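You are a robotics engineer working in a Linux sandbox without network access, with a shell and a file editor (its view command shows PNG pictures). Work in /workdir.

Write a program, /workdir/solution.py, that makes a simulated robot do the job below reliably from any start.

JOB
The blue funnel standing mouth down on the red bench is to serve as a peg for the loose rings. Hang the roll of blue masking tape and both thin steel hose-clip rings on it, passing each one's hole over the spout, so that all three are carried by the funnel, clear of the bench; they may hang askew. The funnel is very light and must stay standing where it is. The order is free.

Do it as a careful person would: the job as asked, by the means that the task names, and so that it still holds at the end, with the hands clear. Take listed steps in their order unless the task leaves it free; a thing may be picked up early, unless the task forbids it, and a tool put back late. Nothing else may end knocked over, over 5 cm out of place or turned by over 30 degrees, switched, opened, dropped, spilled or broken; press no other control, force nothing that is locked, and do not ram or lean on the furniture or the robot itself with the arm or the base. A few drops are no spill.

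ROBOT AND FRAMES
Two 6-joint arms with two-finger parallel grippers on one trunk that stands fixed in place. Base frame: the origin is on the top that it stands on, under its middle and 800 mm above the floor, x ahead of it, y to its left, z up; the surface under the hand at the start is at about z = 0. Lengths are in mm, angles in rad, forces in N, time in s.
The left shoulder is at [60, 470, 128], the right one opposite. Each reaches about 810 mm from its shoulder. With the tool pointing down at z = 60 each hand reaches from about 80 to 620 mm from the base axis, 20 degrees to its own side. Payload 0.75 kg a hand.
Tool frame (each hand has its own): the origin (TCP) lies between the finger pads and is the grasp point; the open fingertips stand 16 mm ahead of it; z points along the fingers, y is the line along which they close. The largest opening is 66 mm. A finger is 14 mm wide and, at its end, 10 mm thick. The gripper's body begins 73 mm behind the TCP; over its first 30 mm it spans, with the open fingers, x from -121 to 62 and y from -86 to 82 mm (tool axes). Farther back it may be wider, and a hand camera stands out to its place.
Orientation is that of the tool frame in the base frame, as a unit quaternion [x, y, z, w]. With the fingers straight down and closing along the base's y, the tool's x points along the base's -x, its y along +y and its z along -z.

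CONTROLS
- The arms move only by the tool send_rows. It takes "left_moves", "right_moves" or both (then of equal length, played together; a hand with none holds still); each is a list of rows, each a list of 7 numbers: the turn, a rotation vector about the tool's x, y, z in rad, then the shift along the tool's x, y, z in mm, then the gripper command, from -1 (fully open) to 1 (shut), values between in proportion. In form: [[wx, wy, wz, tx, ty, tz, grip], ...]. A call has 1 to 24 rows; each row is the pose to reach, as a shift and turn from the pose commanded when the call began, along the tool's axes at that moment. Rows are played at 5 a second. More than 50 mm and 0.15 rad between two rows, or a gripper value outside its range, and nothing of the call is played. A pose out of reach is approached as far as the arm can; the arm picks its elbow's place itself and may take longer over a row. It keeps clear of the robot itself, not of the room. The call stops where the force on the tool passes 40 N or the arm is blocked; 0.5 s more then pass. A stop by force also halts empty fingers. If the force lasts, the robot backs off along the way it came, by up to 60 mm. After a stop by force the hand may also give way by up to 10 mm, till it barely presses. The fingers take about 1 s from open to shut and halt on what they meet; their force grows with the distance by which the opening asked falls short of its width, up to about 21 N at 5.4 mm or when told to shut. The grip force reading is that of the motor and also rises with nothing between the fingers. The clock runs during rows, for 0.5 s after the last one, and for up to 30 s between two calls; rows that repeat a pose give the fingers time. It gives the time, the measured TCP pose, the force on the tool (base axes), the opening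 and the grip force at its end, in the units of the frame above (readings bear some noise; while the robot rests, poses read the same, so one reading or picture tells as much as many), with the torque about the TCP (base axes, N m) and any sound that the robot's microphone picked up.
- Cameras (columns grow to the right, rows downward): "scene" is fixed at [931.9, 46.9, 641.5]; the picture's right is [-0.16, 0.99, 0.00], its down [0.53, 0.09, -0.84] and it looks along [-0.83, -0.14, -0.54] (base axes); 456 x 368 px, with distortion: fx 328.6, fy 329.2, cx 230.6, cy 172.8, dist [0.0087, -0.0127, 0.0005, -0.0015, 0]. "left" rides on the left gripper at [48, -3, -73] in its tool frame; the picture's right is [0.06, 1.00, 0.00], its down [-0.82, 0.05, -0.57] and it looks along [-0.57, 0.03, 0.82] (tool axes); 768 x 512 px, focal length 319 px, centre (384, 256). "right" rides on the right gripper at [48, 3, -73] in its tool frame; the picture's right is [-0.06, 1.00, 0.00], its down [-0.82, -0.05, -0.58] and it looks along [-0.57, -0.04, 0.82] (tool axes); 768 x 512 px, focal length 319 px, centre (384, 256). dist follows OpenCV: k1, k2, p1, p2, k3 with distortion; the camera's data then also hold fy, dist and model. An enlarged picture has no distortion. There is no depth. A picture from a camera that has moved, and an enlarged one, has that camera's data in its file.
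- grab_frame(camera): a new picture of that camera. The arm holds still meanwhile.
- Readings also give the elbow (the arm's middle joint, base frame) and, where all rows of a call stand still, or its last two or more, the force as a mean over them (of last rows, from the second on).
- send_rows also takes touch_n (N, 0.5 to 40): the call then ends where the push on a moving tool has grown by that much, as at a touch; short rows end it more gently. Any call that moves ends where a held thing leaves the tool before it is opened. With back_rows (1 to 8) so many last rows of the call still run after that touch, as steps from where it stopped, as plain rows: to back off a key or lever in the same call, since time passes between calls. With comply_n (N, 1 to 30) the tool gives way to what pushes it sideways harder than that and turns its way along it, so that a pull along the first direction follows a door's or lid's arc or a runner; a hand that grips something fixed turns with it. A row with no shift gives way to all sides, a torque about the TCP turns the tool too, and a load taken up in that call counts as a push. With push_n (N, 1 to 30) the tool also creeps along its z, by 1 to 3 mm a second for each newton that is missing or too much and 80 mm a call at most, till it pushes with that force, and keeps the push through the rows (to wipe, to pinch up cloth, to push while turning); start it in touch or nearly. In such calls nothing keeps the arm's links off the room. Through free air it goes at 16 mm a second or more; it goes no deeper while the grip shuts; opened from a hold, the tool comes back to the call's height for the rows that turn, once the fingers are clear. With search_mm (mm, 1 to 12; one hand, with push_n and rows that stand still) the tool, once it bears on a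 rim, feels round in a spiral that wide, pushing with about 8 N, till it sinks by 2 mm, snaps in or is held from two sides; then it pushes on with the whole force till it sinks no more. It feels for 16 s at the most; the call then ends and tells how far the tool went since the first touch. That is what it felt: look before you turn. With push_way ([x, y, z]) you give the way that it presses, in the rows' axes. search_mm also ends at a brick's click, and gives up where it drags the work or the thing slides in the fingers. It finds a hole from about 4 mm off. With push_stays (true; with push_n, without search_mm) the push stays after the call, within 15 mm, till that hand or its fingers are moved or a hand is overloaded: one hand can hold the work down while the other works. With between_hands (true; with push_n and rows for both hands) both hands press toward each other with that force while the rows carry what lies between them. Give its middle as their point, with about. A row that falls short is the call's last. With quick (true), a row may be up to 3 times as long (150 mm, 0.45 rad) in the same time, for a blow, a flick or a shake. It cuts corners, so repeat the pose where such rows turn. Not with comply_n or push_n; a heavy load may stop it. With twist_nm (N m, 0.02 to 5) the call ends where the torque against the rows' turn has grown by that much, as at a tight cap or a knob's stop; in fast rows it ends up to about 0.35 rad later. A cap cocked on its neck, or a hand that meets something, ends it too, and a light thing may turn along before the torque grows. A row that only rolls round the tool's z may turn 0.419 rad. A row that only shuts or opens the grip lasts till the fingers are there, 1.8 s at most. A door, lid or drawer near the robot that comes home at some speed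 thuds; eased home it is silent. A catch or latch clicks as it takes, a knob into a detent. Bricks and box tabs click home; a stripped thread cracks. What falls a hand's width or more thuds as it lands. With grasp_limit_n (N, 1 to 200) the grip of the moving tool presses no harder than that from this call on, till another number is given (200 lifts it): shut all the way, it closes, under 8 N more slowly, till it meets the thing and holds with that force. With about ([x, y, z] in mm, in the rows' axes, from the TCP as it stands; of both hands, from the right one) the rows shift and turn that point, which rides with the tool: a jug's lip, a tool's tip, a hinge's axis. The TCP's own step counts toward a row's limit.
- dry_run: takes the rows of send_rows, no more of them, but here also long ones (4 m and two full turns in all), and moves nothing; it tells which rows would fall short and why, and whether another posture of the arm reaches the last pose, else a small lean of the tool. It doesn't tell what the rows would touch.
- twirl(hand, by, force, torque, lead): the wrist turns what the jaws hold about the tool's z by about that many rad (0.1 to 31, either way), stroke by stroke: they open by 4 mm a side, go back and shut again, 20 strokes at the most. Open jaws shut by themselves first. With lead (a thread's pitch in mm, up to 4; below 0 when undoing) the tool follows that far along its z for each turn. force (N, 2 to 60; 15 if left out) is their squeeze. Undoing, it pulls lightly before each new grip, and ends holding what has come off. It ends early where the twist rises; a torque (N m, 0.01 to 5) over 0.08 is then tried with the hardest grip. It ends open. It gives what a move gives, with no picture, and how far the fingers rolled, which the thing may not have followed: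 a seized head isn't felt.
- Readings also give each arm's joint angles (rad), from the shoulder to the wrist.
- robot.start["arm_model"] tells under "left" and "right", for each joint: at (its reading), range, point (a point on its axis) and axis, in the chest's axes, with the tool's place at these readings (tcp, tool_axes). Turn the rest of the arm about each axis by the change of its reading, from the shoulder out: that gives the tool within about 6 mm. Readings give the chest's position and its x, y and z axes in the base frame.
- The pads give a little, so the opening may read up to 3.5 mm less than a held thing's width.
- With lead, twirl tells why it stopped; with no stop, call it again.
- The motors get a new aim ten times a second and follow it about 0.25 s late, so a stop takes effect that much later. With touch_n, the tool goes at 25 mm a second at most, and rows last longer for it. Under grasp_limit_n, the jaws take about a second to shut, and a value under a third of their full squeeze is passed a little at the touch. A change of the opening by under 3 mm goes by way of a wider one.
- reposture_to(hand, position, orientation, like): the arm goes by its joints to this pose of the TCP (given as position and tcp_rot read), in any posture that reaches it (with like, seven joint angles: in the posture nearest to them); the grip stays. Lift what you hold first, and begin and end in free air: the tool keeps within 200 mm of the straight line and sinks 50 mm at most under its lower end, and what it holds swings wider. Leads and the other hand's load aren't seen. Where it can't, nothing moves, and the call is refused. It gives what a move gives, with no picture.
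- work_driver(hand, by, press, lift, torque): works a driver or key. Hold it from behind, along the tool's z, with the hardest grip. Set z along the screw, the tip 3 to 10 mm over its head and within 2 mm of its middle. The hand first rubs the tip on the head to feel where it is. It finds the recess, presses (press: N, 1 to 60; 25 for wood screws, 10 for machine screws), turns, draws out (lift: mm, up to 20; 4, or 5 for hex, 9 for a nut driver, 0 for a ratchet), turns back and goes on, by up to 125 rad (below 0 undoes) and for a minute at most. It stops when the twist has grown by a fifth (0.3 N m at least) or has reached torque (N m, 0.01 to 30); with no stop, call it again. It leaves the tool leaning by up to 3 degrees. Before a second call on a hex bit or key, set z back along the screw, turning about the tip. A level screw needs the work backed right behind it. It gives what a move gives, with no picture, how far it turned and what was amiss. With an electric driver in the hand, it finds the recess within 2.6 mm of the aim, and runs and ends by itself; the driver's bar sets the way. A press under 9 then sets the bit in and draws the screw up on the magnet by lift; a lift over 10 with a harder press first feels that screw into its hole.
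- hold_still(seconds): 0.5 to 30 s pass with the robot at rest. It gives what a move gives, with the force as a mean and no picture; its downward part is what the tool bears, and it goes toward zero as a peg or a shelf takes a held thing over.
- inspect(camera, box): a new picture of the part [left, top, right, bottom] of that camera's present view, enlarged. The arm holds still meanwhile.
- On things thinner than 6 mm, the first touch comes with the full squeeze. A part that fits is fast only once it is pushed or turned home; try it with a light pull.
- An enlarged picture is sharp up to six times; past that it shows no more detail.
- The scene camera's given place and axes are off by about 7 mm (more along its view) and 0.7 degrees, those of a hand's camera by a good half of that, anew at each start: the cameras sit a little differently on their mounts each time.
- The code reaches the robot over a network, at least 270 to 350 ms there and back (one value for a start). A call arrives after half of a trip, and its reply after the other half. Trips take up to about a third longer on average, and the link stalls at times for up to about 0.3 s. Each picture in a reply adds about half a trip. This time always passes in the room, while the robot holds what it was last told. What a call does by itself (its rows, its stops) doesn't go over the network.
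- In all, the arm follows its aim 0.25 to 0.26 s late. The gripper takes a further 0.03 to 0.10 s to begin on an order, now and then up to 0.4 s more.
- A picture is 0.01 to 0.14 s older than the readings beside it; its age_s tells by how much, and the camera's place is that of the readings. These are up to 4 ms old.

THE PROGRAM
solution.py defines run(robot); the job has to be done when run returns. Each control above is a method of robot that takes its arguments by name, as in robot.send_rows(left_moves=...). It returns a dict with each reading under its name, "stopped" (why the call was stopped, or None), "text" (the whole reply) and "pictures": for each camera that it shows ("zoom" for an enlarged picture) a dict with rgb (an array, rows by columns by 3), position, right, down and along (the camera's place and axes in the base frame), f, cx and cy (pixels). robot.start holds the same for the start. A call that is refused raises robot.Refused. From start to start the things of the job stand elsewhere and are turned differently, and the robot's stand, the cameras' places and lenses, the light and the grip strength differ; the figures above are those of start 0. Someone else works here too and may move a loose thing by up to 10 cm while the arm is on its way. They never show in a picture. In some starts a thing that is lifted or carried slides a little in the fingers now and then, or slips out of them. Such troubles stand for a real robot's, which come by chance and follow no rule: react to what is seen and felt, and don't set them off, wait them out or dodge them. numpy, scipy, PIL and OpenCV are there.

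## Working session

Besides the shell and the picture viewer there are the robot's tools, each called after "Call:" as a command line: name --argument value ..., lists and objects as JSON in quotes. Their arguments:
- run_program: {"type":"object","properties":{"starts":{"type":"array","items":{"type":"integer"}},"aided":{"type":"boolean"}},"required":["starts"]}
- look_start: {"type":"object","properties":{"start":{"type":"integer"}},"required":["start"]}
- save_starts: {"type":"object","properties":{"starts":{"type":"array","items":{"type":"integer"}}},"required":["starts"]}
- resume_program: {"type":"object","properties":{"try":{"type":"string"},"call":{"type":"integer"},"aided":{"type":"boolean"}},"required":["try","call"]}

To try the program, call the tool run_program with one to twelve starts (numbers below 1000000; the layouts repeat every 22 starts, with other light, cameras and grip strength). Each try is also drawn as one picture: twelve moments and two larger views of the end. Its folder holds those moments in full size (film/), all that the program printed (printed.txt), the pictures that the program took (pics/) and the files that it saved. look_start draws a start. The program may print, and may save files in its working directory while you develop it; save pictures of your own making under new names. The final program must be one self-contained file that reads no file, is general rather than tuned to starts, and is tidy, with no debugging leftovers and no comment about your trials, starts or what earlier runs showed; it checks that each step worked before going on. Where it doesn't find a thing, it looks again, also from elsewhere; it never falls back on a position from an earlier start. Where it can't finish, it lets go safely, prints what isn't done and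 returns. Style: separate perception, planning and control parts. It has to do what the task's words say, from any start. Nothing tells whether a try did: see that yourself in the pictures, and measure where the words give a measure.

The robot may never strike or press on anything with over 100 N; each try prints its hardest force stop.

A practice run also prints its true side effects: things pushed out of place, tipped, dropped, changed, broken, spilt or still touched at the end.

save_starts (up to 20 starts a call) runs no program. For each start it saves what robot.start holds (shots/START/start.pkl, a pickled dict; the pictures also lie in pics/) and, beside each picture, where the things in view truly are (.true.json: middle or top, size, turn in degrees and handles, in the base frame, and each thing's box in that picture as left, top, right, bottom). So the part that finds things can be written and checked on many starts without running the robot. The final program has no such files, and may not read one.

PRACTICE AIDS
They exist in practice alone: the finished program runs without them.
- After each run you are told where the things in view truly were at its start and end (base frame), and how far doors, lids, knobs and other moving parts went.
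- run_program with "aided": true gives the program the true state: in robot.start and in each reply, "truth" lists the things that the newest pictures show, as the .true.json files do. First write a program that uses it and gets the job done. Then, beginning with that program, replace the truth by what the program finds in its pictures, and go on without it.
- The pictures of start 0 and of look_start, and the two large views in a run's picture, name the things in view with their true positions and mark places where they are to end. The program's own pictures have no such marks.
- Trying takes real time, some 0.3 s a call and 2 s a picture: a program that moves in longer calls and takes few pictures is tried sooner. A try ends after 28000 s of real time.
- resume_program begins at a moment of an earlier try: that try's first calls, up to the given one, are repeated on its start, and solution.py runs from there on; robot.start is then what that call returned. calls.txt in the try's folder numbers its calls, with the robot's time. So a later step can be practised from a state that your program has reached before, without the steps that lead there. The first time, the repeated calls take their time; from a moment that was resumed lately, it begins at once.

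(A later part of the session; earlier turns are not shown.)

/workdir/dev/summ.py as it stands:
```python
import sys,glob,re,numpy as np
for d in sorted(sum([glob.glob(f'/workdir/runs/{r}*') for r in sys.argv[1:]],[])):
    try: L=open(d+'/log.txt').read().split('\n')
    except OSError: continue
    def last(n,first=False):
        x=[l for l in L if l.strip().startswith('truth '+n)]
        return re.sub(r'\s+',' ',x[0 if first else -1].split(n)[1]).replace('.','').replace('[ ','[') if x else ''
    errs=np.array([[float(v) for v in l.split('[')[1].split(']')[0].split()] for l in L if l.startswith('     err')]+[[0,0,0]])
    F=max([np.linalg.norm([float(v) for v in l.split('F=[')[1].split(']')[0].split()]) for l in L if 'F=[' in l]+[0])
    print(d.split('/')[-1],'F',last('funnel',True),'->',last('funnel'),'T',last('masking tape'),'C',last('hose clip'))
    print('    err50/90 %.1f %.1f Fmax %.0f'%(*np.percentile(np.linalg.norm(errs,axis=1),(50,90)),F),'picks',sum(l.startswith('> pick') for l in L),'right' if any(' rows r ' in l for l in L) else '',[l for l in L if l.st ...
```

Call:
run_program --starts '[21,3,2,10]' --aided true

```text
start 21: the program ran to its end; ended at 387 s after 183 calls; force stops 0; side effects: none; picture: runs/022_start21/film.png
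truly, at the start (base frame, mm): masking tape middle [271.0, 427.0, 13.0], turned -164.0 degrees; funnel middle [206.0, 249.0, 63.0], turned 33.0 degrees; hose clip middle [24.0, 163.0, 6.0], turned 140.0 degrees; hose clip middle [60.0, 370.0, 6.0], turned -73.0 degrees; pink shop rag middle [404.0, -405.0, 14.0]; wire brush middle [305.0, -515.0, 20.0], turned -86.0 degrees; parts scale tare button middle [489.0, -555.0, 19.0], slid to -0.0 (shut 0.0, open 2.0); grease brush middle [410.0, -610.0, 5.0], turned -82.0 degrees; parts scale middle [575.0, -500.0, 9.0], turned -90.0 degrees; vernier gauge middle [207.0, -501.0, 3.0], turned -87.0 degrees; vernier slider middle [213.0, -455.0, 4.0], slid to 30.0 (shut 0.0, open 150.0); measuring jug middle [605.0, -325.0, 73.0], turned -20.0 degrees; C-clamp screw middle [278.0, -277.0, 13.0], turned to 0.0 degrees (shut 0.0, open 16920.0); tin of brake grease middle [515.0, -230.0, 15.0], turned -80.0 degrees; black worn brake pad middle [195.0, -280.0, 5.0], turned -97.0 degrees; C-clamp foot middle [274.0, -171.0, 13.0], slid to 0.0 (shut 0.0, open 118.0)
truly, at the end (base frame, mm): masking tape middle [199.0, 245.0, 46.0], turned 100.0 degrees; funnel middle [211.0, 249.0, 63.0], turned 33.0 degrees; hose clip middle [198.0, 253.0, 66.0], turned -143.0 degrees; hose clip middle [60.0, 370.0, 6.0], turned -73.0 degrees; pink shop rag middle [404.0, -405.0, 14.0]; wire brush middle [305.0, -515.0, 20.0], turned -86.0 degrees; parts scale tare button middle [489.0, -555.0, 19.0], slid to -0.0 (shut 0.0, open 2.0); grease brush middle [410.0, -610.0, 5.0], turned -82.0 degrees; parts scale middle [575.0, -500.0, 9.0], turned -90.0 degrees; vernier gauge middle [207.0, -501.0, 3.0], turned -87.0 degrees; vernier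 slider middle [213.0, -455.0, 4.0], slid to 30.0 (shut 0.0, open 150.0); measuring jug middle [605.0, -325.0, 73.0], turned -20.0 degrees; C-clamp screw middle [278.0, -277.0, 13.0], turned to 0.0 degrees (shut 0.0, open 16920.0); tin of brake grease middle [515.0, -230.0, 15.0], turned -80.0 degrees; old dirty brake caliper right sleeve middle [285.0, 579.0, 35.0], slid to 0.0 (shut 0.0, open 58.0); black charger clamp middle [497.0, 446.0, 12.0], turned 56.0 degrees
truly, parts that move: parts scale tare button slides from 0 (shut) to 2 (open) mm: -0 at the start, -0 to -0 on the way, -0 at the end; vernier slider slides from 0 (shut) to 150 (open) mm: 30 at the start, 30 to 30 on the way, 30 at the end; C-clamp screw turns from 0 (shut) to 16920 (open) degrees: 0 at the start, 0 to 0 on the way, 0 at the end; C-clamp foot slides from 0 (shut) to 118 (open) mm: 0 at the start, 0 to 0 on the way, 0 at the end; old dirty brake caliper right sleeve slides from 0 (shut) to 58 (open) mm: 0 at the start, 0 to 0 on the way, 0 at the end; old dirty brake caliper bleed screw turns from 0 (shut) to 90 (open) degrees: 0 at the start, 0 to 0 on the way, 0 at the end; old dirty brake caliper piston slides from 0 (shut) to 16 (open) mm: 8.4 at the start, 8.4 to 8.4 on the way, 8.4 at the end; old rusty brake caliper bleed screw turns from 0 (shut) to 90 (open) degrees: 0 at the start, 0 to 0 on the way, 0 at the end
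Trying again: there is no way to take the hose clip.
Trying again: there is no way to take the hose clip.
Trying again: there is no way to take the hose clip.
Trying again: there is no way to take the hose clip.
Trying again: there is no way to take the hose clip.
Trying again: there is no way to take the hose clip.
Trying again: there is no way to take the hose clip.
Trying again: there is no way to take the hose clip.
Trying again: there is no way to take the hose clip.
Trying again: there is no way to take the hose clip.
Trying again: there is no way to take the hose clip.
Trying again: there is no way to take the hose clip.
Trying again: there is no way to take the hose clip.
Done: roll of tape, 1 of 1 seen hanging on the funnel.
Not done: hose clip, 1 of 2 seen hanging on the funnel.

start 3: the program ran to its end; ended at 413 s after 199 calls; force stops 0; side effects: none; picture: runs/022_start3/film.png
truly, at the start (base frame, mm): masking tape middle [246.0, 480.0, 13.0], turned -179.0 degrees; funnel middle [136.0, 241.0, 63.0], turned 178.0 degrees; hose clip middle [-4.0, 174.0, 6.0], turned -87.0 degrees; hose clip middle [89.0, 345.0, 6.0], turned -16.0 degrees; pink shop rag middle [404.0, -405.0, 14.0]; wire brush middle [305.0, -515.0, 20.0], turned -86.0 degrees; parts scale tare button middle [489.0, -555.0, 19.0], slid to -0.0 (shut 0.0, open 2.0); grease brush middle [410.0, -610.0, 5.0], turned -82.0 degrees; parts scale middle [575.0, -500.0, 9.0], turned -90.0 degrees; vernier gauge middle [207.0, -501.0, 3.0], turned -87.0 degrees; vernier slider middle [213.0, -455.0, 4.0], slid to 30.0 (shut 0.0, open 150.0); measuring jug middle [605.0, -325.0, 73.0], turned -20.0 degrees; C-clamp screw middle [278.0, -277.0, 13.0], turned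 to 0.0 degrees (shut 0.0, open 16920.0); tin of brake grease middle [515.0, -230.0, 15.0], turned -80.0 degrees; black worn brake pad middle [195.0, -280.0, 5.0], turned -97.0 degrees; old rusty brake caliper left sleeve middle [293.0, 118.0, 35.0], slid to 0.0 (shut 0.0, open 58.0)
truly, at the end (base frame, mm): masking tape middle [145.0, 246.0, 46.0], turned 110.0 degrees; funnel middle [137.0, 245.0, 63.0], turned 178.0 degrees; hose clip middle [147.0, 256.0, 66.0], turned -176.0 degrees; hose clip middle [89.0, 345.0, 6.0], turned -16.0 degrees; pink shop rag middle [404.0, -405.0, 14.0]; wire brush middle [305.0, -515.0, 20.0], turned -86.0 degrees; parts scale tare button middle [489.0, -555.0, 19.0], slid to -0.0 (shut 0.0, open 2.0); grease brush middle [410.0, -610.0, 5.0], turned -82.0 degrees; parts scale middle [575.0, -500.0, 9.0], turned -90.0 degrees; vernier gauge middle [207.0, -501.0, 3.0], turned -87.0 degrees; vernier slider middle [213.0, -455.0, 4.0], slid to 30.0 (shut 0.0, open 150.0); measuring jug middle [605.0, -325.0, 73.0], turned -20.0 degrees; C-clamp screw middle [278.0, -277.0, 13.0], turned to 0.0 degrees (shut 0.0, open 16920.0); tin of brake grease middle [515.0, -230.0, 15.0], turned -80.0 degrees; old dirty brake caliper right sleeve middle [285.0, 579.0, 35.0], slid to 0.0 (shut 0.0, open 58.0); black charger clamp middle [497.0, 446.0, 12.0], turned 56.0 degrees
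truly, parts that move: parts scale tare button slides from 0 (shut) to 2 (open) mm: -0 at the start, -0 to -0 on the way, -0 at the end; vernier slider slides from 0 (shut) to 150 (open) mm: 30 at the start, 30 to 30 on the way, 30 at the end; C-clamp screw turns from 0 (shut) to 16920 (open) degrees: 0 at the start, 0 to 0 on the way, 0 at the end; old rusty brake caliper left sleeve slides from 0 (shut) to 58 (open) mm: 0 at the start, 0 to 0 on the way, 0 at the end; old dirty brake caliper right sleeve slides from 0 (shut) to 58 (open) mm: 0 at the start, 0 to 0 on the way, 0 at the end; old dirty brake caliper bleed screw turns from 0 (shut) to 90 (open) degrees: 0 at the start, 0 to 0 on the way, 0 at the end; old dirty brake caliper piston slides from 0 (shut) to 16 (open) mm: 8.4 at the start, 8.4 to 8.4 on the way, 8.4 at the end; old rusty brake caliper bleed screw turns from 0 (shut) to 90 (open) degrees: 0 at the start, 0 to 0 on the way, 0 at the end
Trying again: the roll of tape is not where it was.
Trying again: there is no way to take the hose clip.
Trying again: there is no way to take the hose clip.
Trying again: there is no way to take the hose clip.
Trying again: there is no way to take the hose clip.
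Trying again: there is no way to take the hose clip.
Trying again: there is no way to take the hose clip.
Trying again: there is no way to take the hose clip.
Trying again: there is no way to take the hose clip.
Trying again: there is no way to take the hose clip.
Trying again: there is no way to take the hose clip.
Trying again: there is no way to take the hose clip.
Trying again: there is no way to take the hose clip.
Trying again: there is no way to take the hose clip.
Done: roll of tape, 1 of 1 seen hanging on the funnel.
Not done: hose clip, 1 of 2 seen hanging on the funnel.

start 2: the program ran to its end; ended at 297 s after 115 calls; force stops 0; side effects: none; picture: runs/022_start2/film.png
truly, at the start (base frame, mm): masking tape middle [256.0, 247.0, 13.0], turned -71.0 degrees; funnel middle [200.0, 63.0, 63.0], turned -179.0 degrees; hose clip middle [137.0, -63.0, 6.0], turned 93.0 degrees; hose clip middle [41.0, 168.0, 6.0], turned 38.0 degrees; C-clamp screw middle [278.0, -477.0, 13.0], turned to 0.0 degrees (shut 0.0, open 16920.0); tin of brake grease middle [515.0, -430.0, 15.0], turned -80.0 degrees; old dirty brake caliper right sleeve middle [285.0, 379.0, 35.0], slid to 0.0 (shut 0.0, open 58.0); pink shop rag middle [404.0, -605.0, 14.0]; old dirty brake caliper bleed screw middle [333.0, 402.0, 39.0], turned to 0.0 degrees (shut 0.0, open 90.0); caliper guide pin middle [435.0, -329.0, 7.0], turned -99.0 degrees; old dirty brake caliper piston middle [263.0, 429.0, 37.0], slid to 8.4 (shut 0.0, open 16.0); C-clamp foot middle [274.0, -371.0, 13.0], slid to 0.0 (shut 0.0, open 118.0); measuring jug middle [605.0, -525.0, 73.0], turned -20.0 degrees; blue C-clamp middle [307.0, -318.0, 13.0], turned -88.0 degrees; old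 dirty brake caliper middle [264.0, 429.0, 36.0], turned -94.0 degrees; lid middle [650.0, -385.0, 216.0], turned -82.0 degrees
truly, at the end (base frame, mm): masking tape middle [211.0, 63.0, 46.0], turned -62.0 degrees; funnel middle [197.0, 60.0, 63.0], turned -179.0 degrees; hose clip middle [217.0, 60.0, 66.0], turned 90.0 degrees; hose clip middle [213.0, 59.0, 77.0], turned 75.0 degrees; C-clamp screw middle [278.0, -477.0, 13.0], turned to 0.0 degrees (shut 0.0, open 16920.0); tin of brake grease middle [515.0, -430.0, 15.0], turned -80.0 degrees; pink shop rag middle [404.0, -605.0, 14.0]; caliper guide pin middle [435.0, -329.0, 7.0], turned -99.0 degrees; C-clamp foot middle [274.0, -371.0, 13.0], slid to 0.0 (shut 0.0, open 118.0); measuring jug middle [605.0, -525.0, 73.0], turned -20.0 degrees; blue C-clamp middle [307.0, -318.0, 13.0], turned -88.0 degrees; lid middle [650.0, -385.0, 216.0], turned -82.0 degrees; old dirty brake caliper right sleeve middle [285.0, 379.0, 35.0], slid to 0.0 (shut 0.0, open 58.0); old dirty brake caliper piston middle [263.0, 429.0, 37.0], slid to 8.4 (shut 0.0, open 16.0); black worn brake pad middle [195.0, -480.0, 5.0], turned -97.0 degrees; old dirty brake caliper middle [264.0, 429.0, 36.0], turned -94.0 degrees
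truly, parts that move: C-clamp screw turns from 0 (shut) to 16920 (open) degrees: 0 at the start, 0 to 0 on the way, 0 at the end; old dirty brake caliper right sleeve slides from 0 (shut) to 58 (open) mm: 0 at the start, 0 to 0 on the way, 0 at the end; old dirty brake caliper bleed screw turns from 0 (shut) to 90 (open) degrees: 0 at the start, 0 to 0 on the way, 0 at the end; old dirty brake caliper piston slides from 0 (shut) to 16 (open) mm: 8.4 at the start, 8.4 to 8.4 on the way, 8.4 at the end; C-clamp foot slides from 0 (shut) to 118 (open) mm: 0 at the start, 0 to 0 on the way, 0 at the end; old dirty brake caliper left sleeve slides from 0 (shut) to 58 (open) mm: 0 at the start, 0 to 0 on the way, 0 at the end; old rusty brake caliper piston slides from 0 (shut) to 16 (open) mm: 8.4 at the start, 8.4 to 8.4 on the way, 8.4 at the end; old rusty brake caliper left sleeve slides from 0 (shut) to 58 (open) mm: 0 at the start, 0 to 0 on the way, 0 at the end
Done: roll of tape, 1 of 1 seen hanging on the funnel.
Done: hose clip, 2 of 2 seen hanging on the funnel.

start 10: the program ran to its end; ended at 971 s after 357 calls; force stops 0; side effects: none; picture: runs/022_start10/film.png
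truly, at the start (base frame, mm): masking tape middle [272.0, 426.0, 13.0], turned -164.0 degrees; funnel middle [235.0, 245.0, 63.0], turned 20.0 degrees; hose clip middle [20.0, 204.0, 6.0], turned 17.0 degrees; hose clip middle [154.0, 447.0, 6.0], turned -87.0 degrees; pink shop rag middle [404.0, -405.0, 14.0]; wire brush middle [305.0, -515.0, 20.0], turned -86.0 degrees; parts scale tare button middle [489.0, -555.0, 19.0], slid to -0.0 (shut 0.0, open 2.0); grease brush middle [410.0, -610.0, 5.0], turned -82.0 degrees; parts scale middle [575.0, -500.0, 9.0], turned -90.0 degrees; vernier gauge middle [207.0, -501.0, 3.0], turned -87.0 degrees; vernier slider middle [213.0, -455.0, 4.0], slid to 30.0 (shut 0.0, open 150.0); measuring jug middle [605.0, -325.0, 73.0], turned -20.0 degrees; C-clamp screw middle [278.0, -277.0, 13.0], turned to 0.0 degrees (shut 0.0, open 16920.0); tin of brake grease middle [515.0, -230.0, 15.0], turned -80.0 degrees; black worn brake pad middle [195.0, -280.0, 5.0], turned -97.0 degrees; old rusty brake caliper left sleeve middle [293.0, 118.0, 35.0], slid to 0.0 (shut 0.0, open 58.0)
truly, at the end (base frame, mm): masking tape middle [228.0, 246.0, 46.0], turned 78.0 degrees; funnel middle [241.0, 247.0, 63.0], turned 21.0 degrees; hose clip middle [239.0, 245.0, 65.0], turned 88.0 degrees; pink shop rag middle [404.0, -405.0, 14.0]; C-clamp screw middle [278.0, -277.0, 13.0], turned to 0.0 degrees (shut 0.0, open 16920.0); wire brush middle [305.0, -515.0, 20.0], turned -86.0 degrees; vernier slider middle [213.0, -455.0, 4.0], slid to 30.0 (shut 0.0, open 150.0); vernier gauge middle [207.0, -501.0, 3.0], turned -87.0 degrees; black charger clamp middle [497.0, 446.0, 12.0], turned 56.0 degrees; black worn brake pad middle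 [195.0, -280.0, 5.0], turned -97.0 degrees; red clamp lead middle [489.0, 384.0, -9.0]; black clamp lever middle [520.0, 429.0, 12.0], turned to -0.0 degrees (shut 0.0, open 24.0); C-clamp foot middle [274.0, -171.0, 13.0], slid to 0.0 (shut 0.0, open 118.0); measuring jug middle [605.0, -325.0, 73.0], turned -20.0 degrees; parts scale tare button middle [489.0, -555.0, 19.0], slid to -0.0 (shut 0.0, open 2.0); old dirty brake caliper middle [264.0, 629.0, 36.0], turned -94.0 degrees
truly, parts that move: parts scale tare button slides from 0 (shut) to 2 (open) mm: -0 at the start, -0 to -0 on the way, -0 at the end; vernier slider slides from 0 (shut) to 150 (open) mm: 30 at the start, 30 to 30 on the way, 30 at the end; C-clamp screw turns from 0 (shut) to 16920 (open) degrees: 0 at the start, 0 to 0 on the way, 0 at the end; old rusty brake caliper left sleeve slides from 0 (shut) to 58 (open) mm: 0 at the start, 0 to 0 on the way, 0 at the end; old dirty brake caliper right sleeve slides from 0 (shut) to 58 (open) mm: 0 at the start, 0 to 0 on the way, 0 at the end; old dirty brake caliper bleed screw turns from 0 (shut) to 90 (open) degrees: 0 at the start, 0 to 0 on the way, 0 at the end; old dirty brake caliper piston slides from 0 (shut) to 16 (open) mm: 8.4 at the start, 8.4 to 8.4 on the way, 8.4 at the end; old rusty brake caliper piston slides from 0 (shut) to 16 (open) mm: 8.4 at the start, 8.4 to 8.4 on the way, 8.4 at the end
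Trying again: there is no way to take the hose clip.
Trying again: the hose clip is not where it was.
Trying again: the hose clip is not where it was.
Trying again: the hose clip is not where it was.
Trying again: the hose clip is not where it was.
Done: roll of tape, 1 of 1 seen hanging on the funnel.
Not done: hose clip, 1 of 2 seen hanging on the funnel.
```

```bash
cd /workdir/dev && python3 summ.py 022; for s in 21 3 10; do echo == $s; grep -n "dry\|PRINT\|choose_grasp\|> pick\|truth hose" ../runs/022_start$s/log.txt | cut -c1-170 | head -40; done
```

```text
022_start10 F  [235 245 63] t0 ->  [240 246 63] t0 T  [228 246 46] t7 C  [239 245 65] t14 [118 489 6] t0
    err50/90 1.7 3.1 Fmax 22 picks 7 right ['END t 970.5 mount [-4.1 -3.4  4.9]'] 
022_start2 F  [200 63 63] t0 ->  [197 60 63] t0 T  [211 63 46] t7 C  [217 60 66] t21 [213 59 77] t14
    err50/90 2.4 3.9 Fmax 33 picks 3  ['END t 296.3 mount [-1.4 -1.6 -3.4]'] 
022_start21 F  [206 249 63] t0 ->  [212 249 63] t0 T  [199 245 46] t6 C  [198 253 66] t22 [60 370 6] t0
    err50/90 0.9 2.2 Fmax 18 picks 15  ['END t 387.1 mount [ 0.  -1.7 -0.7]'] 
022_start3 F  [136 241 63] t0 ->  [137 245 63] t0 T  [145 246 46] t3 C  [147 256 66] t22 [89 345 6] t0
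    err50/90 1.0 2.5 Fmax 21 picks 16  ['END t 413.2 mount [ 2.  -2.  -0.9]'] 
== 21
3:      truth hose clip [ 24. 163.   6.] t0 [ 60. 370.   6.] t0
43:> pick roll of tape 
44:> choose_grasp roll of tape 
45:< choose_grasp yaw 0.09 pitch 0.00 off 47 cr 0 cpu 1.6
51:> choose_grasp roll of tape 
52:< choose_grasp yaw 0.09 pitch 0.00 off 47 cr 0 cpu 1.8
122:> pick hose clip 
123:> choose_grasp hose clip 
124:< choose_grasp yaw -2.31 pitch 0.20 off 0 cr 0 cpu 1.0
130:> choose_grasp hose clip 
131:< choose_grasp yaw -2.15 pitch 0.20 off 0 cr 0 cpu 1.1
150:      truth hose clip [ 30. 167.  38.] t1 [ 60. 370.   6.] t0
156:      truth hose clip [ 30. 166.  40.] t1 [ 60. 370.   6.] t0
158:      truth hose clip [201. 224. 187.] t5 [ 60. 370.   6.] t0
160:      truth hose clip [212. 232. 183.] t5 [ 60. 370.   6.] t0
168:      truth hose clip [227. 228. 146.] t5 [ 60. 370.   6.] t0
174:      truth hose clip [199. 247. 138.] t5 [ 60. 370.   6.] t0
178:      truth hose clip [199. 247. 118.] t5 [ 60. 370.   6.] t0
184:      truth hose clip [203. 248.  79.] t4 [ 60. 370.   6.] t0
188:      truth hose clip [198. 253.  66.] t22 [ 60. 370.   6.] t0
200:> pick hose clip 
201:> choose_grasp hose clip 
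202:  #80 dry left hand would fall short: row 7, 8, 9, 10, 11, 12, 13, 14, 15, 16, 17 (row 7: the arm would meet the robot's body; short by 56.0
203:  #81 dry left hand would fall short: row 7, 8, 9, 10, 11, 12, 13, 14, 15, 16, 17 (row 7: the arm would meet the robot's body; short by 46.0
204:  #82 dry left hand would fall short: row 7, 8, 9, 10, 11, 12, 13, 14, 15, 16, 17 (row 7: the arm would meet the robot's body; short by 32.0
205:  #83 dry left hand would fall short: row 7, 8, 9, 10, 11, 12, 13, 14, 15, 16, 17 (row 7: the arm would meet the robot's body; short by 47.0
206:  #84 dry left hand would fall short: row 7, 8, 9, 10, 11, 12, 13, 14, 15, 16, 17 (row 7: the arm would meet the robot's body; short by 40.0
207:  #85 dry left hand would fall short: row 7, 8, 9, 10, 11, 12, 13, 14, 15, 16, 17 (row 7: the arm would meet the robot's body; short by 38.0
208:PRINT Trying again: there is no way to take the hose clip.
234:> pick hose clip 
235:> choose_grasp hose clip 
236:  #98 dry left hand would fall short: row 7, 8, 9, 10, 11, 12, 13, 14, 15, 16, 17 (row 7: the arm would meet the robot's body; short by 47.0
237:  #99 dry left hand would fall short: row 7, 8, 9, 10, 11, 12, 13, 14, 15, 16, 17 (row 7: the arm would meet the robot's body; short by 55.0
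238:  #100 dry left hand would fall short: row 7, 8, 9, 10, 11, 12, 13, 14, 15, 16, 17 (row 7: the arm would meet the robot's body; short by 46.0
239:PRINT Trying again: there is no way to take the hose clip.
250:> pick hose clip 
251:> choose_grasp hose clip 
252:  #105 dry left hand would fall short: row 7, 8, 9, 10, 11, 12, 13, 14, 15, 16, 17 (row 7: the arm would meet the robot's body; short by 40.0
253:  #106 dry left hand would fall short: row 7, 8, 9, 10, 11, 12, 13, 14, 15, 16, 17 (row 7: the arm would meet the robot's body; short by 46.0
254:  #107 dry left hand would fall short: row 7, 8, 9, 10, 11, 12, 13, 14, 15, 16, 17 (row 7: the arm would meet the robot's body; short by 55.0
== 3
3:      truth hose clip [ -4. 174.   6.] t0 [ 89. 345.   6.] t0
46:> pick roll of tape 
47:> choose_grasp roll of tape 
48:< choose_grasp yaw 0.20 pitch 0.00 off 47 cr 0 cpu 1.7
54:> choose_grasp roll of tape 
55:< choose_grasp yaw 0.26 pitch 0.00 off 47 cr 0 cpu 1.6
66:PRINT Trying again: the roll of tape is not where it was.
80:> pick roll of tape 
81:> choose_grasp roll of tape 
82:< choose_grasp yaw -0.28 pitch 0.00 off 47 cr 0 cpu 1.9
88:> choose_grasp roll of tape 
89:< choose_grasp yaw -0.31 pitch 0.00 off 47 cr 0 cpu 1.7
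159:> pick hose clip 
160:> choose_grasp hose clip 
161:< choose_grasp yaw -0.21 pitch 0.00 off 0 cr 0 cpu 1.2
167:> choose_grasp hose clip 
168:< choose_grasp yaw -0.09 pitch 0.00 off 0 cr 0 cpu 1.1
187:      truth hose clip [ -6. 175.  40.] t1 [ 89. 345.   6.] t0
194:      truth hose clip [130. 210. 190.] t5 [ 89. 345.   6.] t0
196:      truth hose clip [146. 215. 182.] t6 [ 89. 345.   6.] t0
204:      truth hose clip [154. 212. 144.] t4 [ 89. 345.   6.] t0
210:      truth hose clip [148. 247. 139.] t5 [ 89. 345.   6.] t0
214:      truth hose clip [148. 248. 118.] t5 [ 89. 345.   6.] t0
222:      truth hose clip [148. 258.  84.] t5 [ 89. 345.   6.] t0
226:      truth hose clip [147. 256.  66.] t22 [ 89. 345.   6.] t0
238:> pick hose clip 
239:> choose_grasp hose clip 
240:  #96 dry left hand would fall short: row 7, 8, 9, 10, 11, 12, 13, 14, 15, 16, 17 (row 7: the arm would meet the robot's body; short by 65.0
241:  #97 dry left hand would fall short: row 7, 8, 9, 10, 11, 12, 13, 14, 15, 16, 17 (row 7: the arm would meet the robot's body; short by 73.0
242:PRINT Trying again: there is no way to take the hose clip.
271:> pick hose clip 
272:> choose_grasp hose clip 
273:  #110 dry left hand would fall short: row 7, 8, 9, 10, 11, 12, 13, 14, 15, 16, 17 (row 7: the arm would meet the robot's body; short by 18.0
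274:  #111 dry left hand would fall short: row 11, 12, 13, 14, 15, 16, 17 (row 11: the arm would meet the robot's body; short by 4.0 mm and 0.0 r
275:< choose_grasp yaw -1.52 pitch 0.00 off 0 cr 3 cpu 1.0
281:> choose_grasp hose clip 
282:  #115 dry left hand would fall short: row 7, 8, 9, 10, 11, 12, 13, 14, 15, 16, 17 (row 7: the arm would meet the robot's body; short by 44.0
283:  #116 dry left hand would fall short: row 7, 8, 9, 10, 11, 12, 13, 14, 15, 16, 17 (row 7: the arm would meet the robot's body; short by 53.0
284:  #117 dry left hand would fall short: row 7, 8, 9, 10, 11, 12, 13, 14, 15, 16, 17 (row 7: the arm would meet the robot's body; short by 75.0
285:  #118 dry left hand would fall short: row 7, 8, 9, 10, 11, 12, 13, 14, 15, 16, 17 (row 7: the arm would meet the robot's body; short by 75.0
== 10
3:      truth hose clip [ 20. 204.   6.] t0 [154. 447.   6.] t0
37:> pick roll of tape 
38:> choose_grasp roll of tape 
39:< choose_grasp yaw 0.28 pitch 0.00 off 47 cr 0 cpu 2.1
46:> choose_grasp roll of tape 
47:< choose_grasp yaw 0.27 pitch 0.00 off 47 cr 0 cpu 1.8
118:> pick hose clip 
119:> choose_grasp hose clip 
120:< choose_grasp yaw -0.93 pitch -0.15 off 0 cr 0 cpu 1.0
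126:> choose_grasp hose clip 
127:< choose_grasp yaw -0.95 pitch -0.15 off 0 cr 0 cpu 0.9
148:      truth hose clip [ 24. 202.  39.] t1 [154. 447.   6.] t0
155:      truth hose clip [229. 243. 182.] t7 [154. 447.   6.] t0
163:      truth hose clip [235. 243. 146.] t7 [154. 447.   6.] t0
169:      truth hose clip [235. 242. 139.] t7 [154. 447.   6.] t0
173:      truth hose clip [236. 242. 117.] t7 [154. 447.   6.] t0
179:      truth hose clip [245. 245.  88.] t7 [154. 447.   6.] t0
184:      truth hose clip [239. 245.  65.] t14 [154. 447.   6.] t0
196:> pick hose clip 
197:> choose_grasp hose clip 
198:  #78 dry left hand would fall short: row 7, 8, 9, 10, 11, 12, 13, 14, 15, 16, 17 (row 7: the arm would meet the robot's body; short by 41.0
199:  #79 dry left hand would fall short: row 7, 8, 9, 10, 11, 12, 13, 14, 15, 16, 17 (row 7: the arm would meet the robot's body; short by 44.0
200:  #80 dry left hand would fall short: row 7, 8, 9, 10, 11, 12, 13, 14, 15, 16, 17 (row 7: the arm would meet the robot's body; short by 52.0
201:  #81 dry left hand would fall short: row 7, 8, 9, 10, 11, 12, 13, 14, 15, 16, 17 (row 7: the arm would meet the robot's body; short by 32.0
202:  #82 dry left hand would fall short: row 7, 8, 9, 10, 11, 12, 13, 14, 15, 16, 17 (row 7: the arm would meet the robot's body; short by 35.0
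203:  #83 dry left hand would fall short: row 7, 8, 9, 10, 11, 12, 13, 14, 15, 16, 17 (row 7: the arm would meet the robot's body; short by 40.0
204:  #84 dry left hand would fall short: row 7, 8, 9, 10, 11, 12, 13, 14, 15, 16, 17 (row 7: the arm would meet the robot's body; short by 28.0
205:  #85 dry left hand would fall short: row 7, 8, 9, 10, 11, 12, 13, 14, 15, 16, 17 (row 7: the arm would meet the robot's body; short by 34.0
206:  #86 dry left hand would fall short: row 7, 8, 9, 10, 11, 12, 13, 14, 15, 16, 17 (row 7: the arm would meet the robot's body; short by 29.0
207:  #87 dry left hand would fall short: row 7, 8, 9, 10, 11, 12, 13, 14, 15, 16, 17 (row 7: the arm would meet the robot's body; short by 59.0
208:  #88 dry left hand would fall short: row 7, 8, 9, 10, 11, 12, 13, 14, 15, 16, 17 (row 7: the arm would meet the robot's body; short by 62.0
209:  #89 dry left hand would fall short: row 7, 8, 9, 10, 11, 12, 13, 14, 15, 16, 17 (row 7: the arm would meet the robot's body; short by 50.0
210:  #90 dry left hand would fall short: row 7, 8, 9, 10, 11, 12, 13, 14, 15, 16, 17 (row 7: the arm would meet the robot's body; short by 46.0
211:  #91 dry left hand would fall short: row 7, 8, 9, 10, 11, 12, 13, 14, 15, 16, 17 (row 7: the arm would meet the robot's body; short by 42.0
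212:  #92 dry left hand would fall short: row 7, 8, 9, 10, 11, 12, 13, 14, 15, 16, 17 (row 7: the arm would meet the robot's body; short by 37.0
213:  #93 dry left hand would fall short: row 7, 8, 9, 10, 11, 12, 13, 14, 15, 16, 17 (row 7: the arm would meet the robot's body; short by 75.0
214:  #94 dry left hand would fall short: row 7, 8, 9, 10, 11, 12, 13, 14, 15, 16, 17 (row 7: the arm would meet the robot's body; short by 59.0
215:  #95 dry left hand would fall short: row 7, 8, 9, 10, 11, 12, 13, 14, 15, 16, 17 (row 7: the arm would meet the robot's body; short by 51.0
216:  #96 dry left hand would fall short: row 7, 8, 9, 10, 11, 12, 13, 14, 15, 16, 17 (row 7: the arm would meet the robot's body; short by 61.0
217:  #97 dry left hand would fall short: row 7, 8, 9, 10, 11, 12, 13, 14, 15, 16, 17 (row 7: the arm would meet the robot's body; short by 50.0
```

```bash
cd /workdir/dev && for s in 21 3 10; do echo == $s; grep -n "fit clip\|PRINT\|< choose_grasp\|> pick\|fit spout\|fit funnel" ../runs/022_start$s/log.txt | cut -c1-120 | awk 'NR<75' | grep -v spout | tail -32; done
```

```text
== 21
266:     fit clip s=0.56 at [ 59.1 379.1  11.9] tilt [ 3.1 -1.2] | in tool [  7.5 -12.7 253. ] [25.9  3.1]
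267:> pick hose clip 
273:PRINT Trying again: there is no way to take the hose clip.
281:     fit clip s=0.48 at [ 59.4 378.5  13.5] tilt [ 2.  -0.6] | in tool [  7.6 -12.3 251.5] [26.6  2.1]
283:     fit clip s=0.52 at [ 59.1 379.2  12.1] tilt [ 3.1 -1.5] | in tool [  7.4 -12.5 253.1] [25.6  3.1]
284:> pick hose clip 
290:PRINT Trying again: there is no way to take the hose clip.
298:     fit clip s=0.48 at [ 59.3 378.8  12.9] tilt [ 2.8 -0.1] | in tool [  7.3 -12.4 252.2] [26.8  2.9]
300:     fit clip s=0.56 at [ 59.4 379.3  12.4] tilt [ 2.8 -1.4] | in tool [  7.4 -12.3 253. ] [25.7  2.8]
301:> pick hose clip 
306:PRINT Trying again: there is no way to take the hose clip.
314:     fit clip s=0.48 at [ 59.4 379.5  12. ] tilt [ 2.6 -1.3] | in tool [  7.4 -12.3 253.6] [25.8  2.6]
316:     fit clip s=0.53 at [ 59.3 379.2  12.4] tilt [ 3.1 -0.9] | in tool [  7.3 -12.4 253.1] [26.1  3.2]
317:> pick hose clip 
322:PRINT Trying again: there is no way to take the hose clip.
330:     fit clip s=0.44 at [ 59.4 379.1  12.9] tilt [ 2.  -0.8] | in tool [  7.5 -12.2 252.7] [26.3  2. ]
332:     fit clip s=0.53 at [ 59.2 379.3  12.1] tilt [ 3.1 -1.3] | in tool [  7.4 -12.3 253.5] [25.6  3.1]
333:> pick hose clip 
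338:PRINT Trying again: there is no way to take the hose clip.
346:     fit clip s=0.47 at [ 59.4 379.1  12.9] tilt [ 2.4 -1. ] | in tool [  7.5 -12.1 252.8] [26.   2.3]
348:     fit clip s=0.53 at [ 59.1 379.5  11.9] tilt [ 3.4 -1.2] | in tool [  7.4 -12.3 253.8] [25.7  3.4]
349:> pick hose clip 
354:PRINT Trying again: there is no way to take the hose clip.
362:     fit clip s=0.44 at [ 59.1 379.5  11.6] tilt [ 3.4 -0.8] | in tool [  7.3 -12.4 254.3] [26.1  3.4]
364:     fit clip s=0.52 at [ 59.2 379.5  12. ] tilt [ 3.1 -1.6] | in tool [  7.5 -12.2 253.9] [25.4  3. ]
365:> pick hose clip 
370:PRINT Trying again: there is no way to take the hose clip.
378:     fit clip s=0.49 at [ 59.2 379.4  12.1] tilt [ 3.  -1.2] | in tool [  7.5 -12.3 253.8] [25.7  3. ]
380:     fit clip s=0.54 at [ 59.  379.4  12.1] tilt [ 3.2 -1.2] | in tool [  7.5 -12.3 253.7] [25.7  3.2]
381:> pick hose clip 
386:PRINT Trying again: there is no way to take the hose clip.
394:     fit clip s=0.48 at [ 58.9 379.8  11.2] tilt [ 3.5 -1.4] | in tool [  7.4 -12.3 254.7] [25.4  3.4]
== 3
250:     fit clip s=0.39 at [172.7 233.2  14.8] tilt [13.2  0.4] | in tool [-20.7  17.5 204.5] [-5.3 12.4]
255:     fit clip s=0.50 at [ 416.7 -423.3  -24.2] tilt [-6.5  7.1] | in tool [-391.    57.4  363.7] [-5.5 -3.8]
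260:     fit clip s=0.51 at [165.1 267.1   6.5] tilt [-1.8  7.5] | in tool [ 55.4 117.7 271.7] [9.7 6.3]
264:     fit clip s=0.51 at [165.9 248.8  11.6] tilt [ 6.1 -8.1] | in tool [ 34.5  53.2 263.9] [-3.9  4.5]
268:     fit clip s=0.76 at [108.3 337.    1. ] tilt [-4.9  3.2] | in tool [-37.5  33.3 239.6] [30.5 -4.6]
269:     fit clip s=0.43 at [164.1 238.6  26.3] tilt [ 6.6 -0.1] | in tool [-116.7   77.3  167.4] [26.5  6.4]
271:> pick hose clip 
275:< choose_grasp yaw -1.52 pitch 0.00 off 0 cr 3 cpu 1.0
280:     fit clip s=0.76 at [102.8 345.    2.5] tilt [-3.2  1.8] | in tool [ 11.6  -6.5 125.5] [ 1.3 -2.6]
287:PRINT Trying again: there is no way to take the hose clip.
295:     fit clip s=0.73 at [107.3 345.    3.5] tilt [1.4 4.3] | in tool [ 11.4  -1.7 196.3] [3.5 2.2]
296:> pick hose clip 
302:PRINT Trying again: there is no way to take the hose clip.
310:     fit clip s=0.73 at [108.1 345.    3.8] tilt [-3.3  3.3] | in tool [ 13.5  -1.5 198.2] [ 2.4 -2.4]
311:     fit clip s=0.33 at [177.2 215.8  13.4] tilt [-3.2  6.1] | in tool [-118.7   62.   192. ] [ 5.1 -2.2]
312:     fit clip s=0.41 at [164.4 219.2  22.3] tilt [6.5 9.5] | in tool [-115.    49.6  182.8] [8.1 7.6]
313:> pick hose clip 
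319:PRINT Trying again: there is no way to take the hose clip.
327:     fit clip s=0.71 at [107.3 345.1   3.5] tilt [0.6 3. ] | in tool [ 14.2  -2.3 199.3] [1.7 1.5]
328:     fit clip s=0.37 at [171.3 226.1  28.3] tilt [-1.9  1.2] | in tool [-107.9   56.7  178. ] [-0.  -1.2]
329:     fit clip s=0.37 at [164.4 219.6  22.8] tilt [5.1 8.4] | in tool [-114.    49.4  183.5] [6.9 6.2]
330:> pick hose clip 
336:PRINT Trying again: there is no way to take the hose clip.
344:     fit clip s=0.74 at [107.7 345.2   3.7] tilt [-2.1  2.8] | in tool [ 14.5  -1.9 199.5] [ 1.6 -1.3]
345:     fit clip s=0.30 at [177.1 216.1  13. ] tilt [-3.4  5.3] | in tool [-117.8   61.8  194.1] [ 4.1 -2.5]
346:     fit clip s=0.36 at [165.6 217.2  19.6] tilt [2.9 7.8] | in tool [-116.3   50.4  187.3] [6.3 4. ]
347:> pick hose clip 
353:PRINT Trying again: there is no way to take the hose clip.
361:     fit clip s=0.72 at [107.6 345.2   3.2] tilt [-0.5  4. ] | in tool [ 14.5  -2.2 200. ] [2.6 0.5]
362:     fit clip s=0.36 at [166.  214.5  15.4] tilt [4.6 8.4] | in tool [-119.    50.5  191.7] [6.8 5.7]
363:     fit clip s=0.31 at [178.  215.8  11.8] tilt [-5.2  4.3] | in tool [-118.1   62.5  195.4] [ 3.1 -4.2]
364:> pick hose clip 
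== 10
313:     fit clip s=0.31 at [ 376.4 -350.5    0.1] tilt [-1.   0.7] | in tool [-317.7   37.2  320.7] [-13.3  -0.2]
317:     fit clip s=0.40 at [259.3 269.   11.7] tilt [-10.3  -3.7] | in tool [-33.8 144.  256.7] [14.3 -6.5]
321:     fit clip s=0.44 at [264.2 248.8  20.1] tilt [-2.7  8.4] | in tool [ 11.3 149.  252.6] [14.5 -0.3]
328:     fit clip s=0.32 at [309.8 103.3  -5.9] tilt [-5.2  5.2] | in tool [-309.6  -31.5  100.7] [33.6 -1. ]
336:     fit clip s=0.37 at [ 628.6 -167.1   28.3] tilt [3.9 6.8] | in tool [-392.5    2.3  313.8] [-3.3  7.6]
337:     fit clip s=0.42 at [ 656.5 -200.4  -16.1] tilt [0.7 2.8] | in tool [-431.1    0.7  362.3] [-4.2  2.6]
343:     fit clip s=0.54 at [618.7 214.   29.6] tilt [-2.5 -9.5] | in tool [-233.8  -46.   280.3] [ -1. -10.]
345:     fit clip s=0.40 at [679.6 176.9 -11. ] tilt [ 5.  -8.6] | in tool [-304.7  -59.3  321.3] [-7.7 -6.5]
349:     fit clip s=0.44 at [574.1 759.6   6. ] tilt [ 3.4 -0.3] | in tool [-333.7  127.4  237.7] [ 8.8 -1.9]
350:     fit clip s=0.37 at [585.3 786.9  -2.2] tilt [ 1.7 -1.1] | in tool [-353.7  150.3  241.5] [10.7 -2.1]
351:     fit clip s=0.32 at [445.1 595.3  -6.6] tilt [ 5.1 -6. ] | in tool [-168.7    8.5  287. ] [ 8.8 -7.8]
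352:     fit clip s=0.31 at [497. 644.   4.] tilt [ 3.3 -3. ] | in tool [-229.    39.7  262.9] [ 9.7 -4.4]
354:     fit clip s=0.30 at [568.7 754.7  13.2] tilt [ 5.6 -3.6] | in tool [-327.   123.9  231.9] [ 7.7 -5.6]
361:     fit clip s=0.36 at [462.  617.1  11.1] tilt [-7.   7.1] | in tool [ 19.3 302.7 306.1] [30.7 -1.9]
366:     fit clip s=0.57 at [249.6 250.3  28.9] tilt [-1.6  0.7] | in tool [-160.5   66.8  186.3] [23.3 -0.2]
370:     fit clip s=0.52 at [316.1 271.5 -17.5] tilt [-1.5  4.9] | in tool [-18.4 320.8 298.8] [10.9  1.2]
372:     fit clip s=0.42 at [315.8 271.3 -16.6] tilt [-1.7  5.9] | in tool [-17.1 321.4 298.1] [11.7  1.3]
373:     fit clip s=0.39 at [316.9 259.  -13.5] tilt [-0.4  4.1] | in tool [-28.6 318.  293.8] [9.6 1.9]
375:> pick hose clip 
377:< choose_grasp yaw -2.76 pitch 0.40 off 0 cr 0 cpu 0.9
383:PRINT Trying again: the hose clip is not where it was.
391:     fit funnel s=0.57 at [232.5 247.7  -3.3] tilt [-1.4 -0.4] | in tool [-64.9  -6.6 247.2] [-23.6   0. ]
392:     fit clip s=0.39 at [183.4 232.1   1.5] tilt [-4.6 -1.3] | in tool [-114.1  -10.6  262.8] [-26.6  -0.3]
394:     fit clip s=0.38 at [206.  238.4  21.8] tilt [-6.6 -0.6] | in tool [-100.4   -9.4  236.4] [-27.9  -1.7]
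402:     fit clip s=0.39 at [259.5 269.8  10.6] tilt [-11.3  -5.7] | in tool [-34.  145.3 257.2] [14.9 -8.9]
406:     fit clip s=0.43 at [263.6 248.4  20.5] tilt [-1.1 10.1] | in tool [ 10.3 148.7 253.2] [15.6  1.7]
413:     fit clip s=0.36 at [238.2 245.7  24.1] tilt [10.2 -2.6] | in tool [-157.2    1.7  149.5] [19.5  6.2]
414:     fit clip s=0.31 at [309.6 102.9  -5.1] tilt [-3.9 -2.3] | in tool [-308.5  -31.3  100.8] [27.8 -4.6]
422:     fit clip s=0.43 at [ 657.8 -201.6  -18.2] tilt [0.8 1.8] | in tool [-433.7    2.8  365.2] [-5.   1.9]
423:     fit clip s=0.40 at [ 626.8 -165.6   29.7] tilt [3.8 9.9] | in tool [-391.3    3.7  312.8] [-0.9  9.6]
429:     fit clip s=0.53 at [628.1 208.9  15.9] tilt [ -5. -10.] | in tool [-243.8  -48.7  295.5] [  1.2 -11.4]
431:     fit clip s=0.44 at [687.2 170.8 -23.6] tilt [ 5.3 -7.2] | in tool [-313.3  -64.1  335.1] [-7.5 -5.2]
```

```bash
cd /workdir/dev && grep -n "truth hose" ../runs/022_start10/log.txt | tail -5 | cut -c1-120; sed -n 196,300p ../runs/022_start10/log.txt | grep -v " dry " | cut -c1-150 | head -60; ls ../runs/022_start10/film
```

```text
169:      truth hose clip [235. 242. 139.] t7 [154. 447.   6.] t0
173:      truth hose clip [236. 242. 117.] t7 [154. 447.   6.] t0
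179:      truth hose clip [245. 245.  88.] t7 [154. 447.   6.] t0
184:      truth hose clip [239. 245.  65.] t14 [154. 447.   6.] t0
294:      truth hose clip [239. 245.  65.] t14 [118. 489.   6.] t0
> pick hose clip 
> choose_grasp hose clip 
PRINT Trying again: there is no way to take the hose clip.
> let_go
  #98 rows l n=2 d=[-0. -0.  0.] t=217.5 p=[222.5 258.7 214.4] w=66.4 F=[ 4. -4.  0.] 
     err [-0.7  0.1 -0.2] [-0.1  0.1 -0.1]
  #99 rows l n=2 d=[-0.  0.  0.] t=218.8 p=[222.5 258.7 214.4] w=66.4 F=[ 4. -5.  2.] 
     err [0. 0. 0.] [0. 0. 0.]
< let_go  cpu 0.0
  #100 look 28 
> survey  
  #101 rows l n=13 d=[-199.1 -162.2  -12.8] t=227.4 p=[213.8   3.9 231.3] w=66.4 F=[-4. 14. -5.] 
     err [-0.7 -1.1  1.3] [-0.  -0.1 -0.5]
  #102 look 29 
     fit clip s=0.37 at [ 368.  -333.7   12.2] tilt [2.  3.6] | in tool [-302.6   41.9  304.8] [-11.6   3.3]
  #103 look 30 zoom
  #104 rows l n=16 d=[113.8  35.4 -78.1] t=237.7 p=[209.  133.2 271. ] w=66.4 F=[  4. -10.   2.] 
     err [-2.1  0.9  1. ] [ 0.3  0.1 -0.2]
  #105 look 31 
     fit clip s=0.41 at [258.5 267.6  13.4] tilt [-10.6  -0.6] | in tool [-33.7 142.  256.1] [15.6 -3.5]
  #106 rows l n=17 d=[91.8 17.9 11.3] t=246.7 p=[125.  177.8 270.5] w=66.4 F=[  3. -10.   6.] 
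     err [-0.7  0.5  0.5] [-0.1 -0.5  0.2]
  #107 look 32 
     fit clip s=0.50 at [265.6 257.8  13.1] tilt [-2.7  1.6] | in tool [ 21.3 152.8 261.9] [ 7.6 -1.8]
  #108 rows l n=9 d=[ 77.5 -23.1  48.8] t=254.7 p=[ 85.6 251.4 229.9] w=66.4 F=[  3. -10.   1.] 
     err [-0.9 -0.2 -0.1] [-0.1  0.  -0.4]
  #109 look 33 
     fit clip s=0.52 at [169.  449.6   5.7] tilt [ 1.4 -1.2] | in tool [ 56.4 104.9 286.2] [26.2  1.4]
  #110 look 34 zoom
     fit clip s=0.62 at [168.8 449.2   6.3] tilt [ 1.5 -1.2] | in tool [ 55.5 104.7 285.2] [26.3  1.5]
< survey  cpu 18.6
> pick hose clip 
> choose_grasp hose clip 
< choose_grasp yaw -0.19 pitch -0.55 off 5 cr 0 cpu 0.9
  #131 rows l n=22 d=[ 82.7 165.9 182.5] t=273.7 p=[232.2 431.6 112. ] w=66.4 F=[ 1. -0.  6.] 
     err [ 0.1 -0.4  1.6] [-0.6 -0.2  0.6]
  #132 look 35 
  #133 look 36 zoom
     fit clip s=0.71 at [158.9 451.7   3.5] tilt [ 2.4 -0.8] | in tool [  8.6   8.1 131.4] [27.5 -1. ]
> choose_grasp hose clip 
< choose_grasp yaw -0.18 pitch -0.68 off -5 cr 3 cpu 0.7
  #146 rows l n=4 d=[-25.4  10.8  -3.8] t=282.8 p=[254.6 437.1  99.4] w=66.4 F=[-11.   2.  -2.] 
     err [ 1.2 -1.3  0.7] [-0.2 -0.3 -0.4]
  #147 look 37 zoom
     fit clip s=0.68 at [159.2 451.9   4.2] tilt [ 2.6 -0.4] | in tool [ 10.1  -3.8 135. ] [35.6  0.3]
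  #148 rows l n=8 d=[ 2.2  2.1 68.9] t=287.3 p=[212.4 447.7  50.2] w=66.4 F=[ 2. -1.  4.] 
      truth hose clip [239. 245.  65.] t14 [118. 489.   6.] t0
     err [ 0.9 -0.1  0.7] [-0.5 -0.5  0.1]
  #149 look 38 zoom
PRINT Trying again: the hose clip is not where it was.
> let_go
  #150 rows l n=13 d=[  0.    0.2 -96. ] t=291.4 p=[271.3 438.  120.2] w=66.4 F=[-10.   3.  -2.] 
     err [1.3 0.5 1.6] [ 0.2 -0.6  0. ]
00_0s.png
01_37s.png
02_82s.png
03_117s.png
04_153s.png
05_197s.png
06_294s.png
07_370s.png
08_472s.png
09_599s.png
10_830s.png
11_971s.png
```

View /workdir/runs/022_start10/film.png

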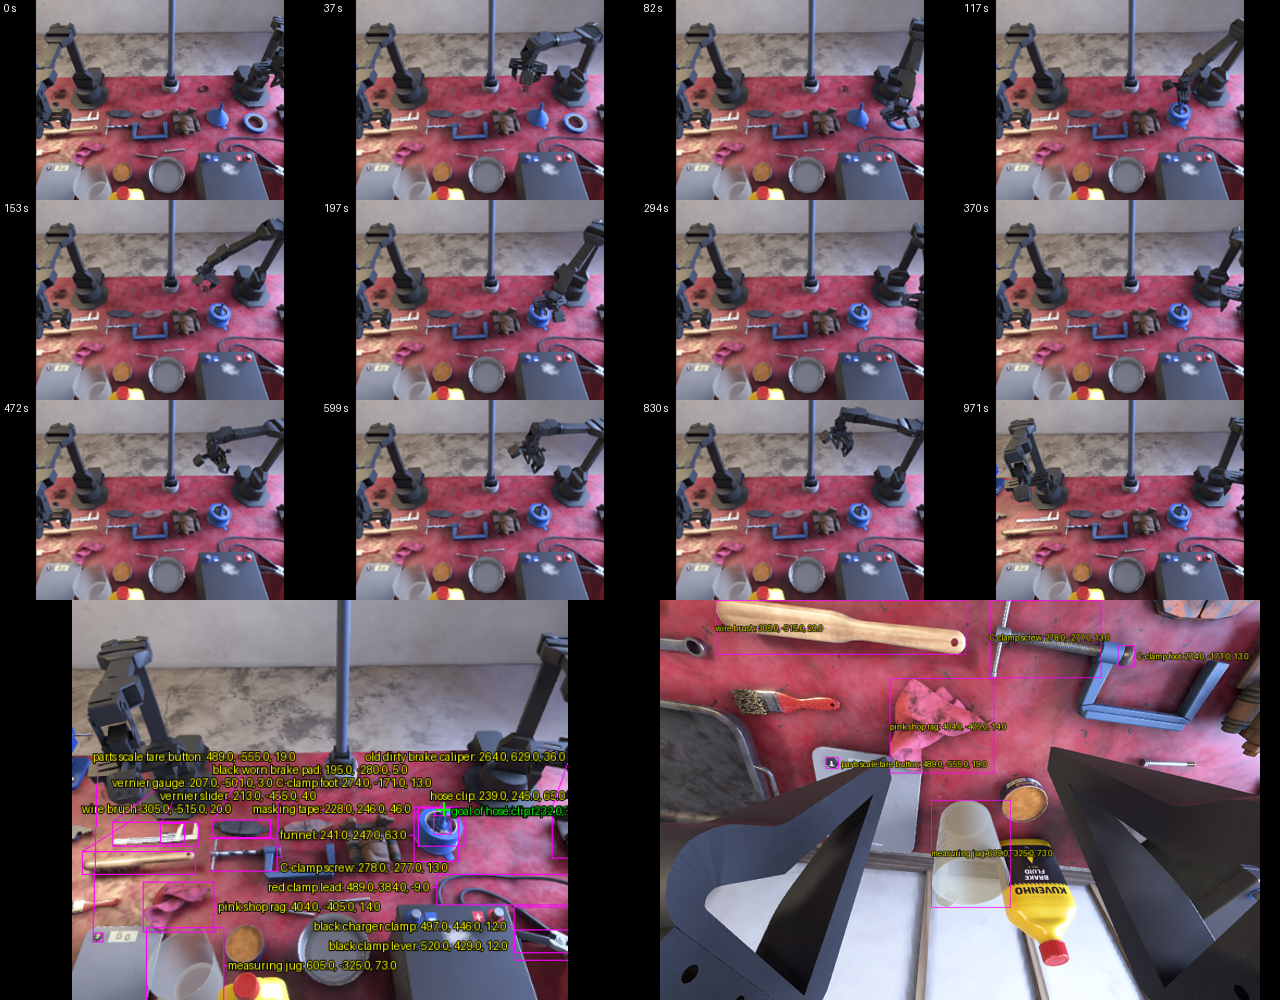

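```bash
cd /workdir/dev && python3 show.py 022_start10 35,37,38,39 2 nofits
```

```text
(no output)
```

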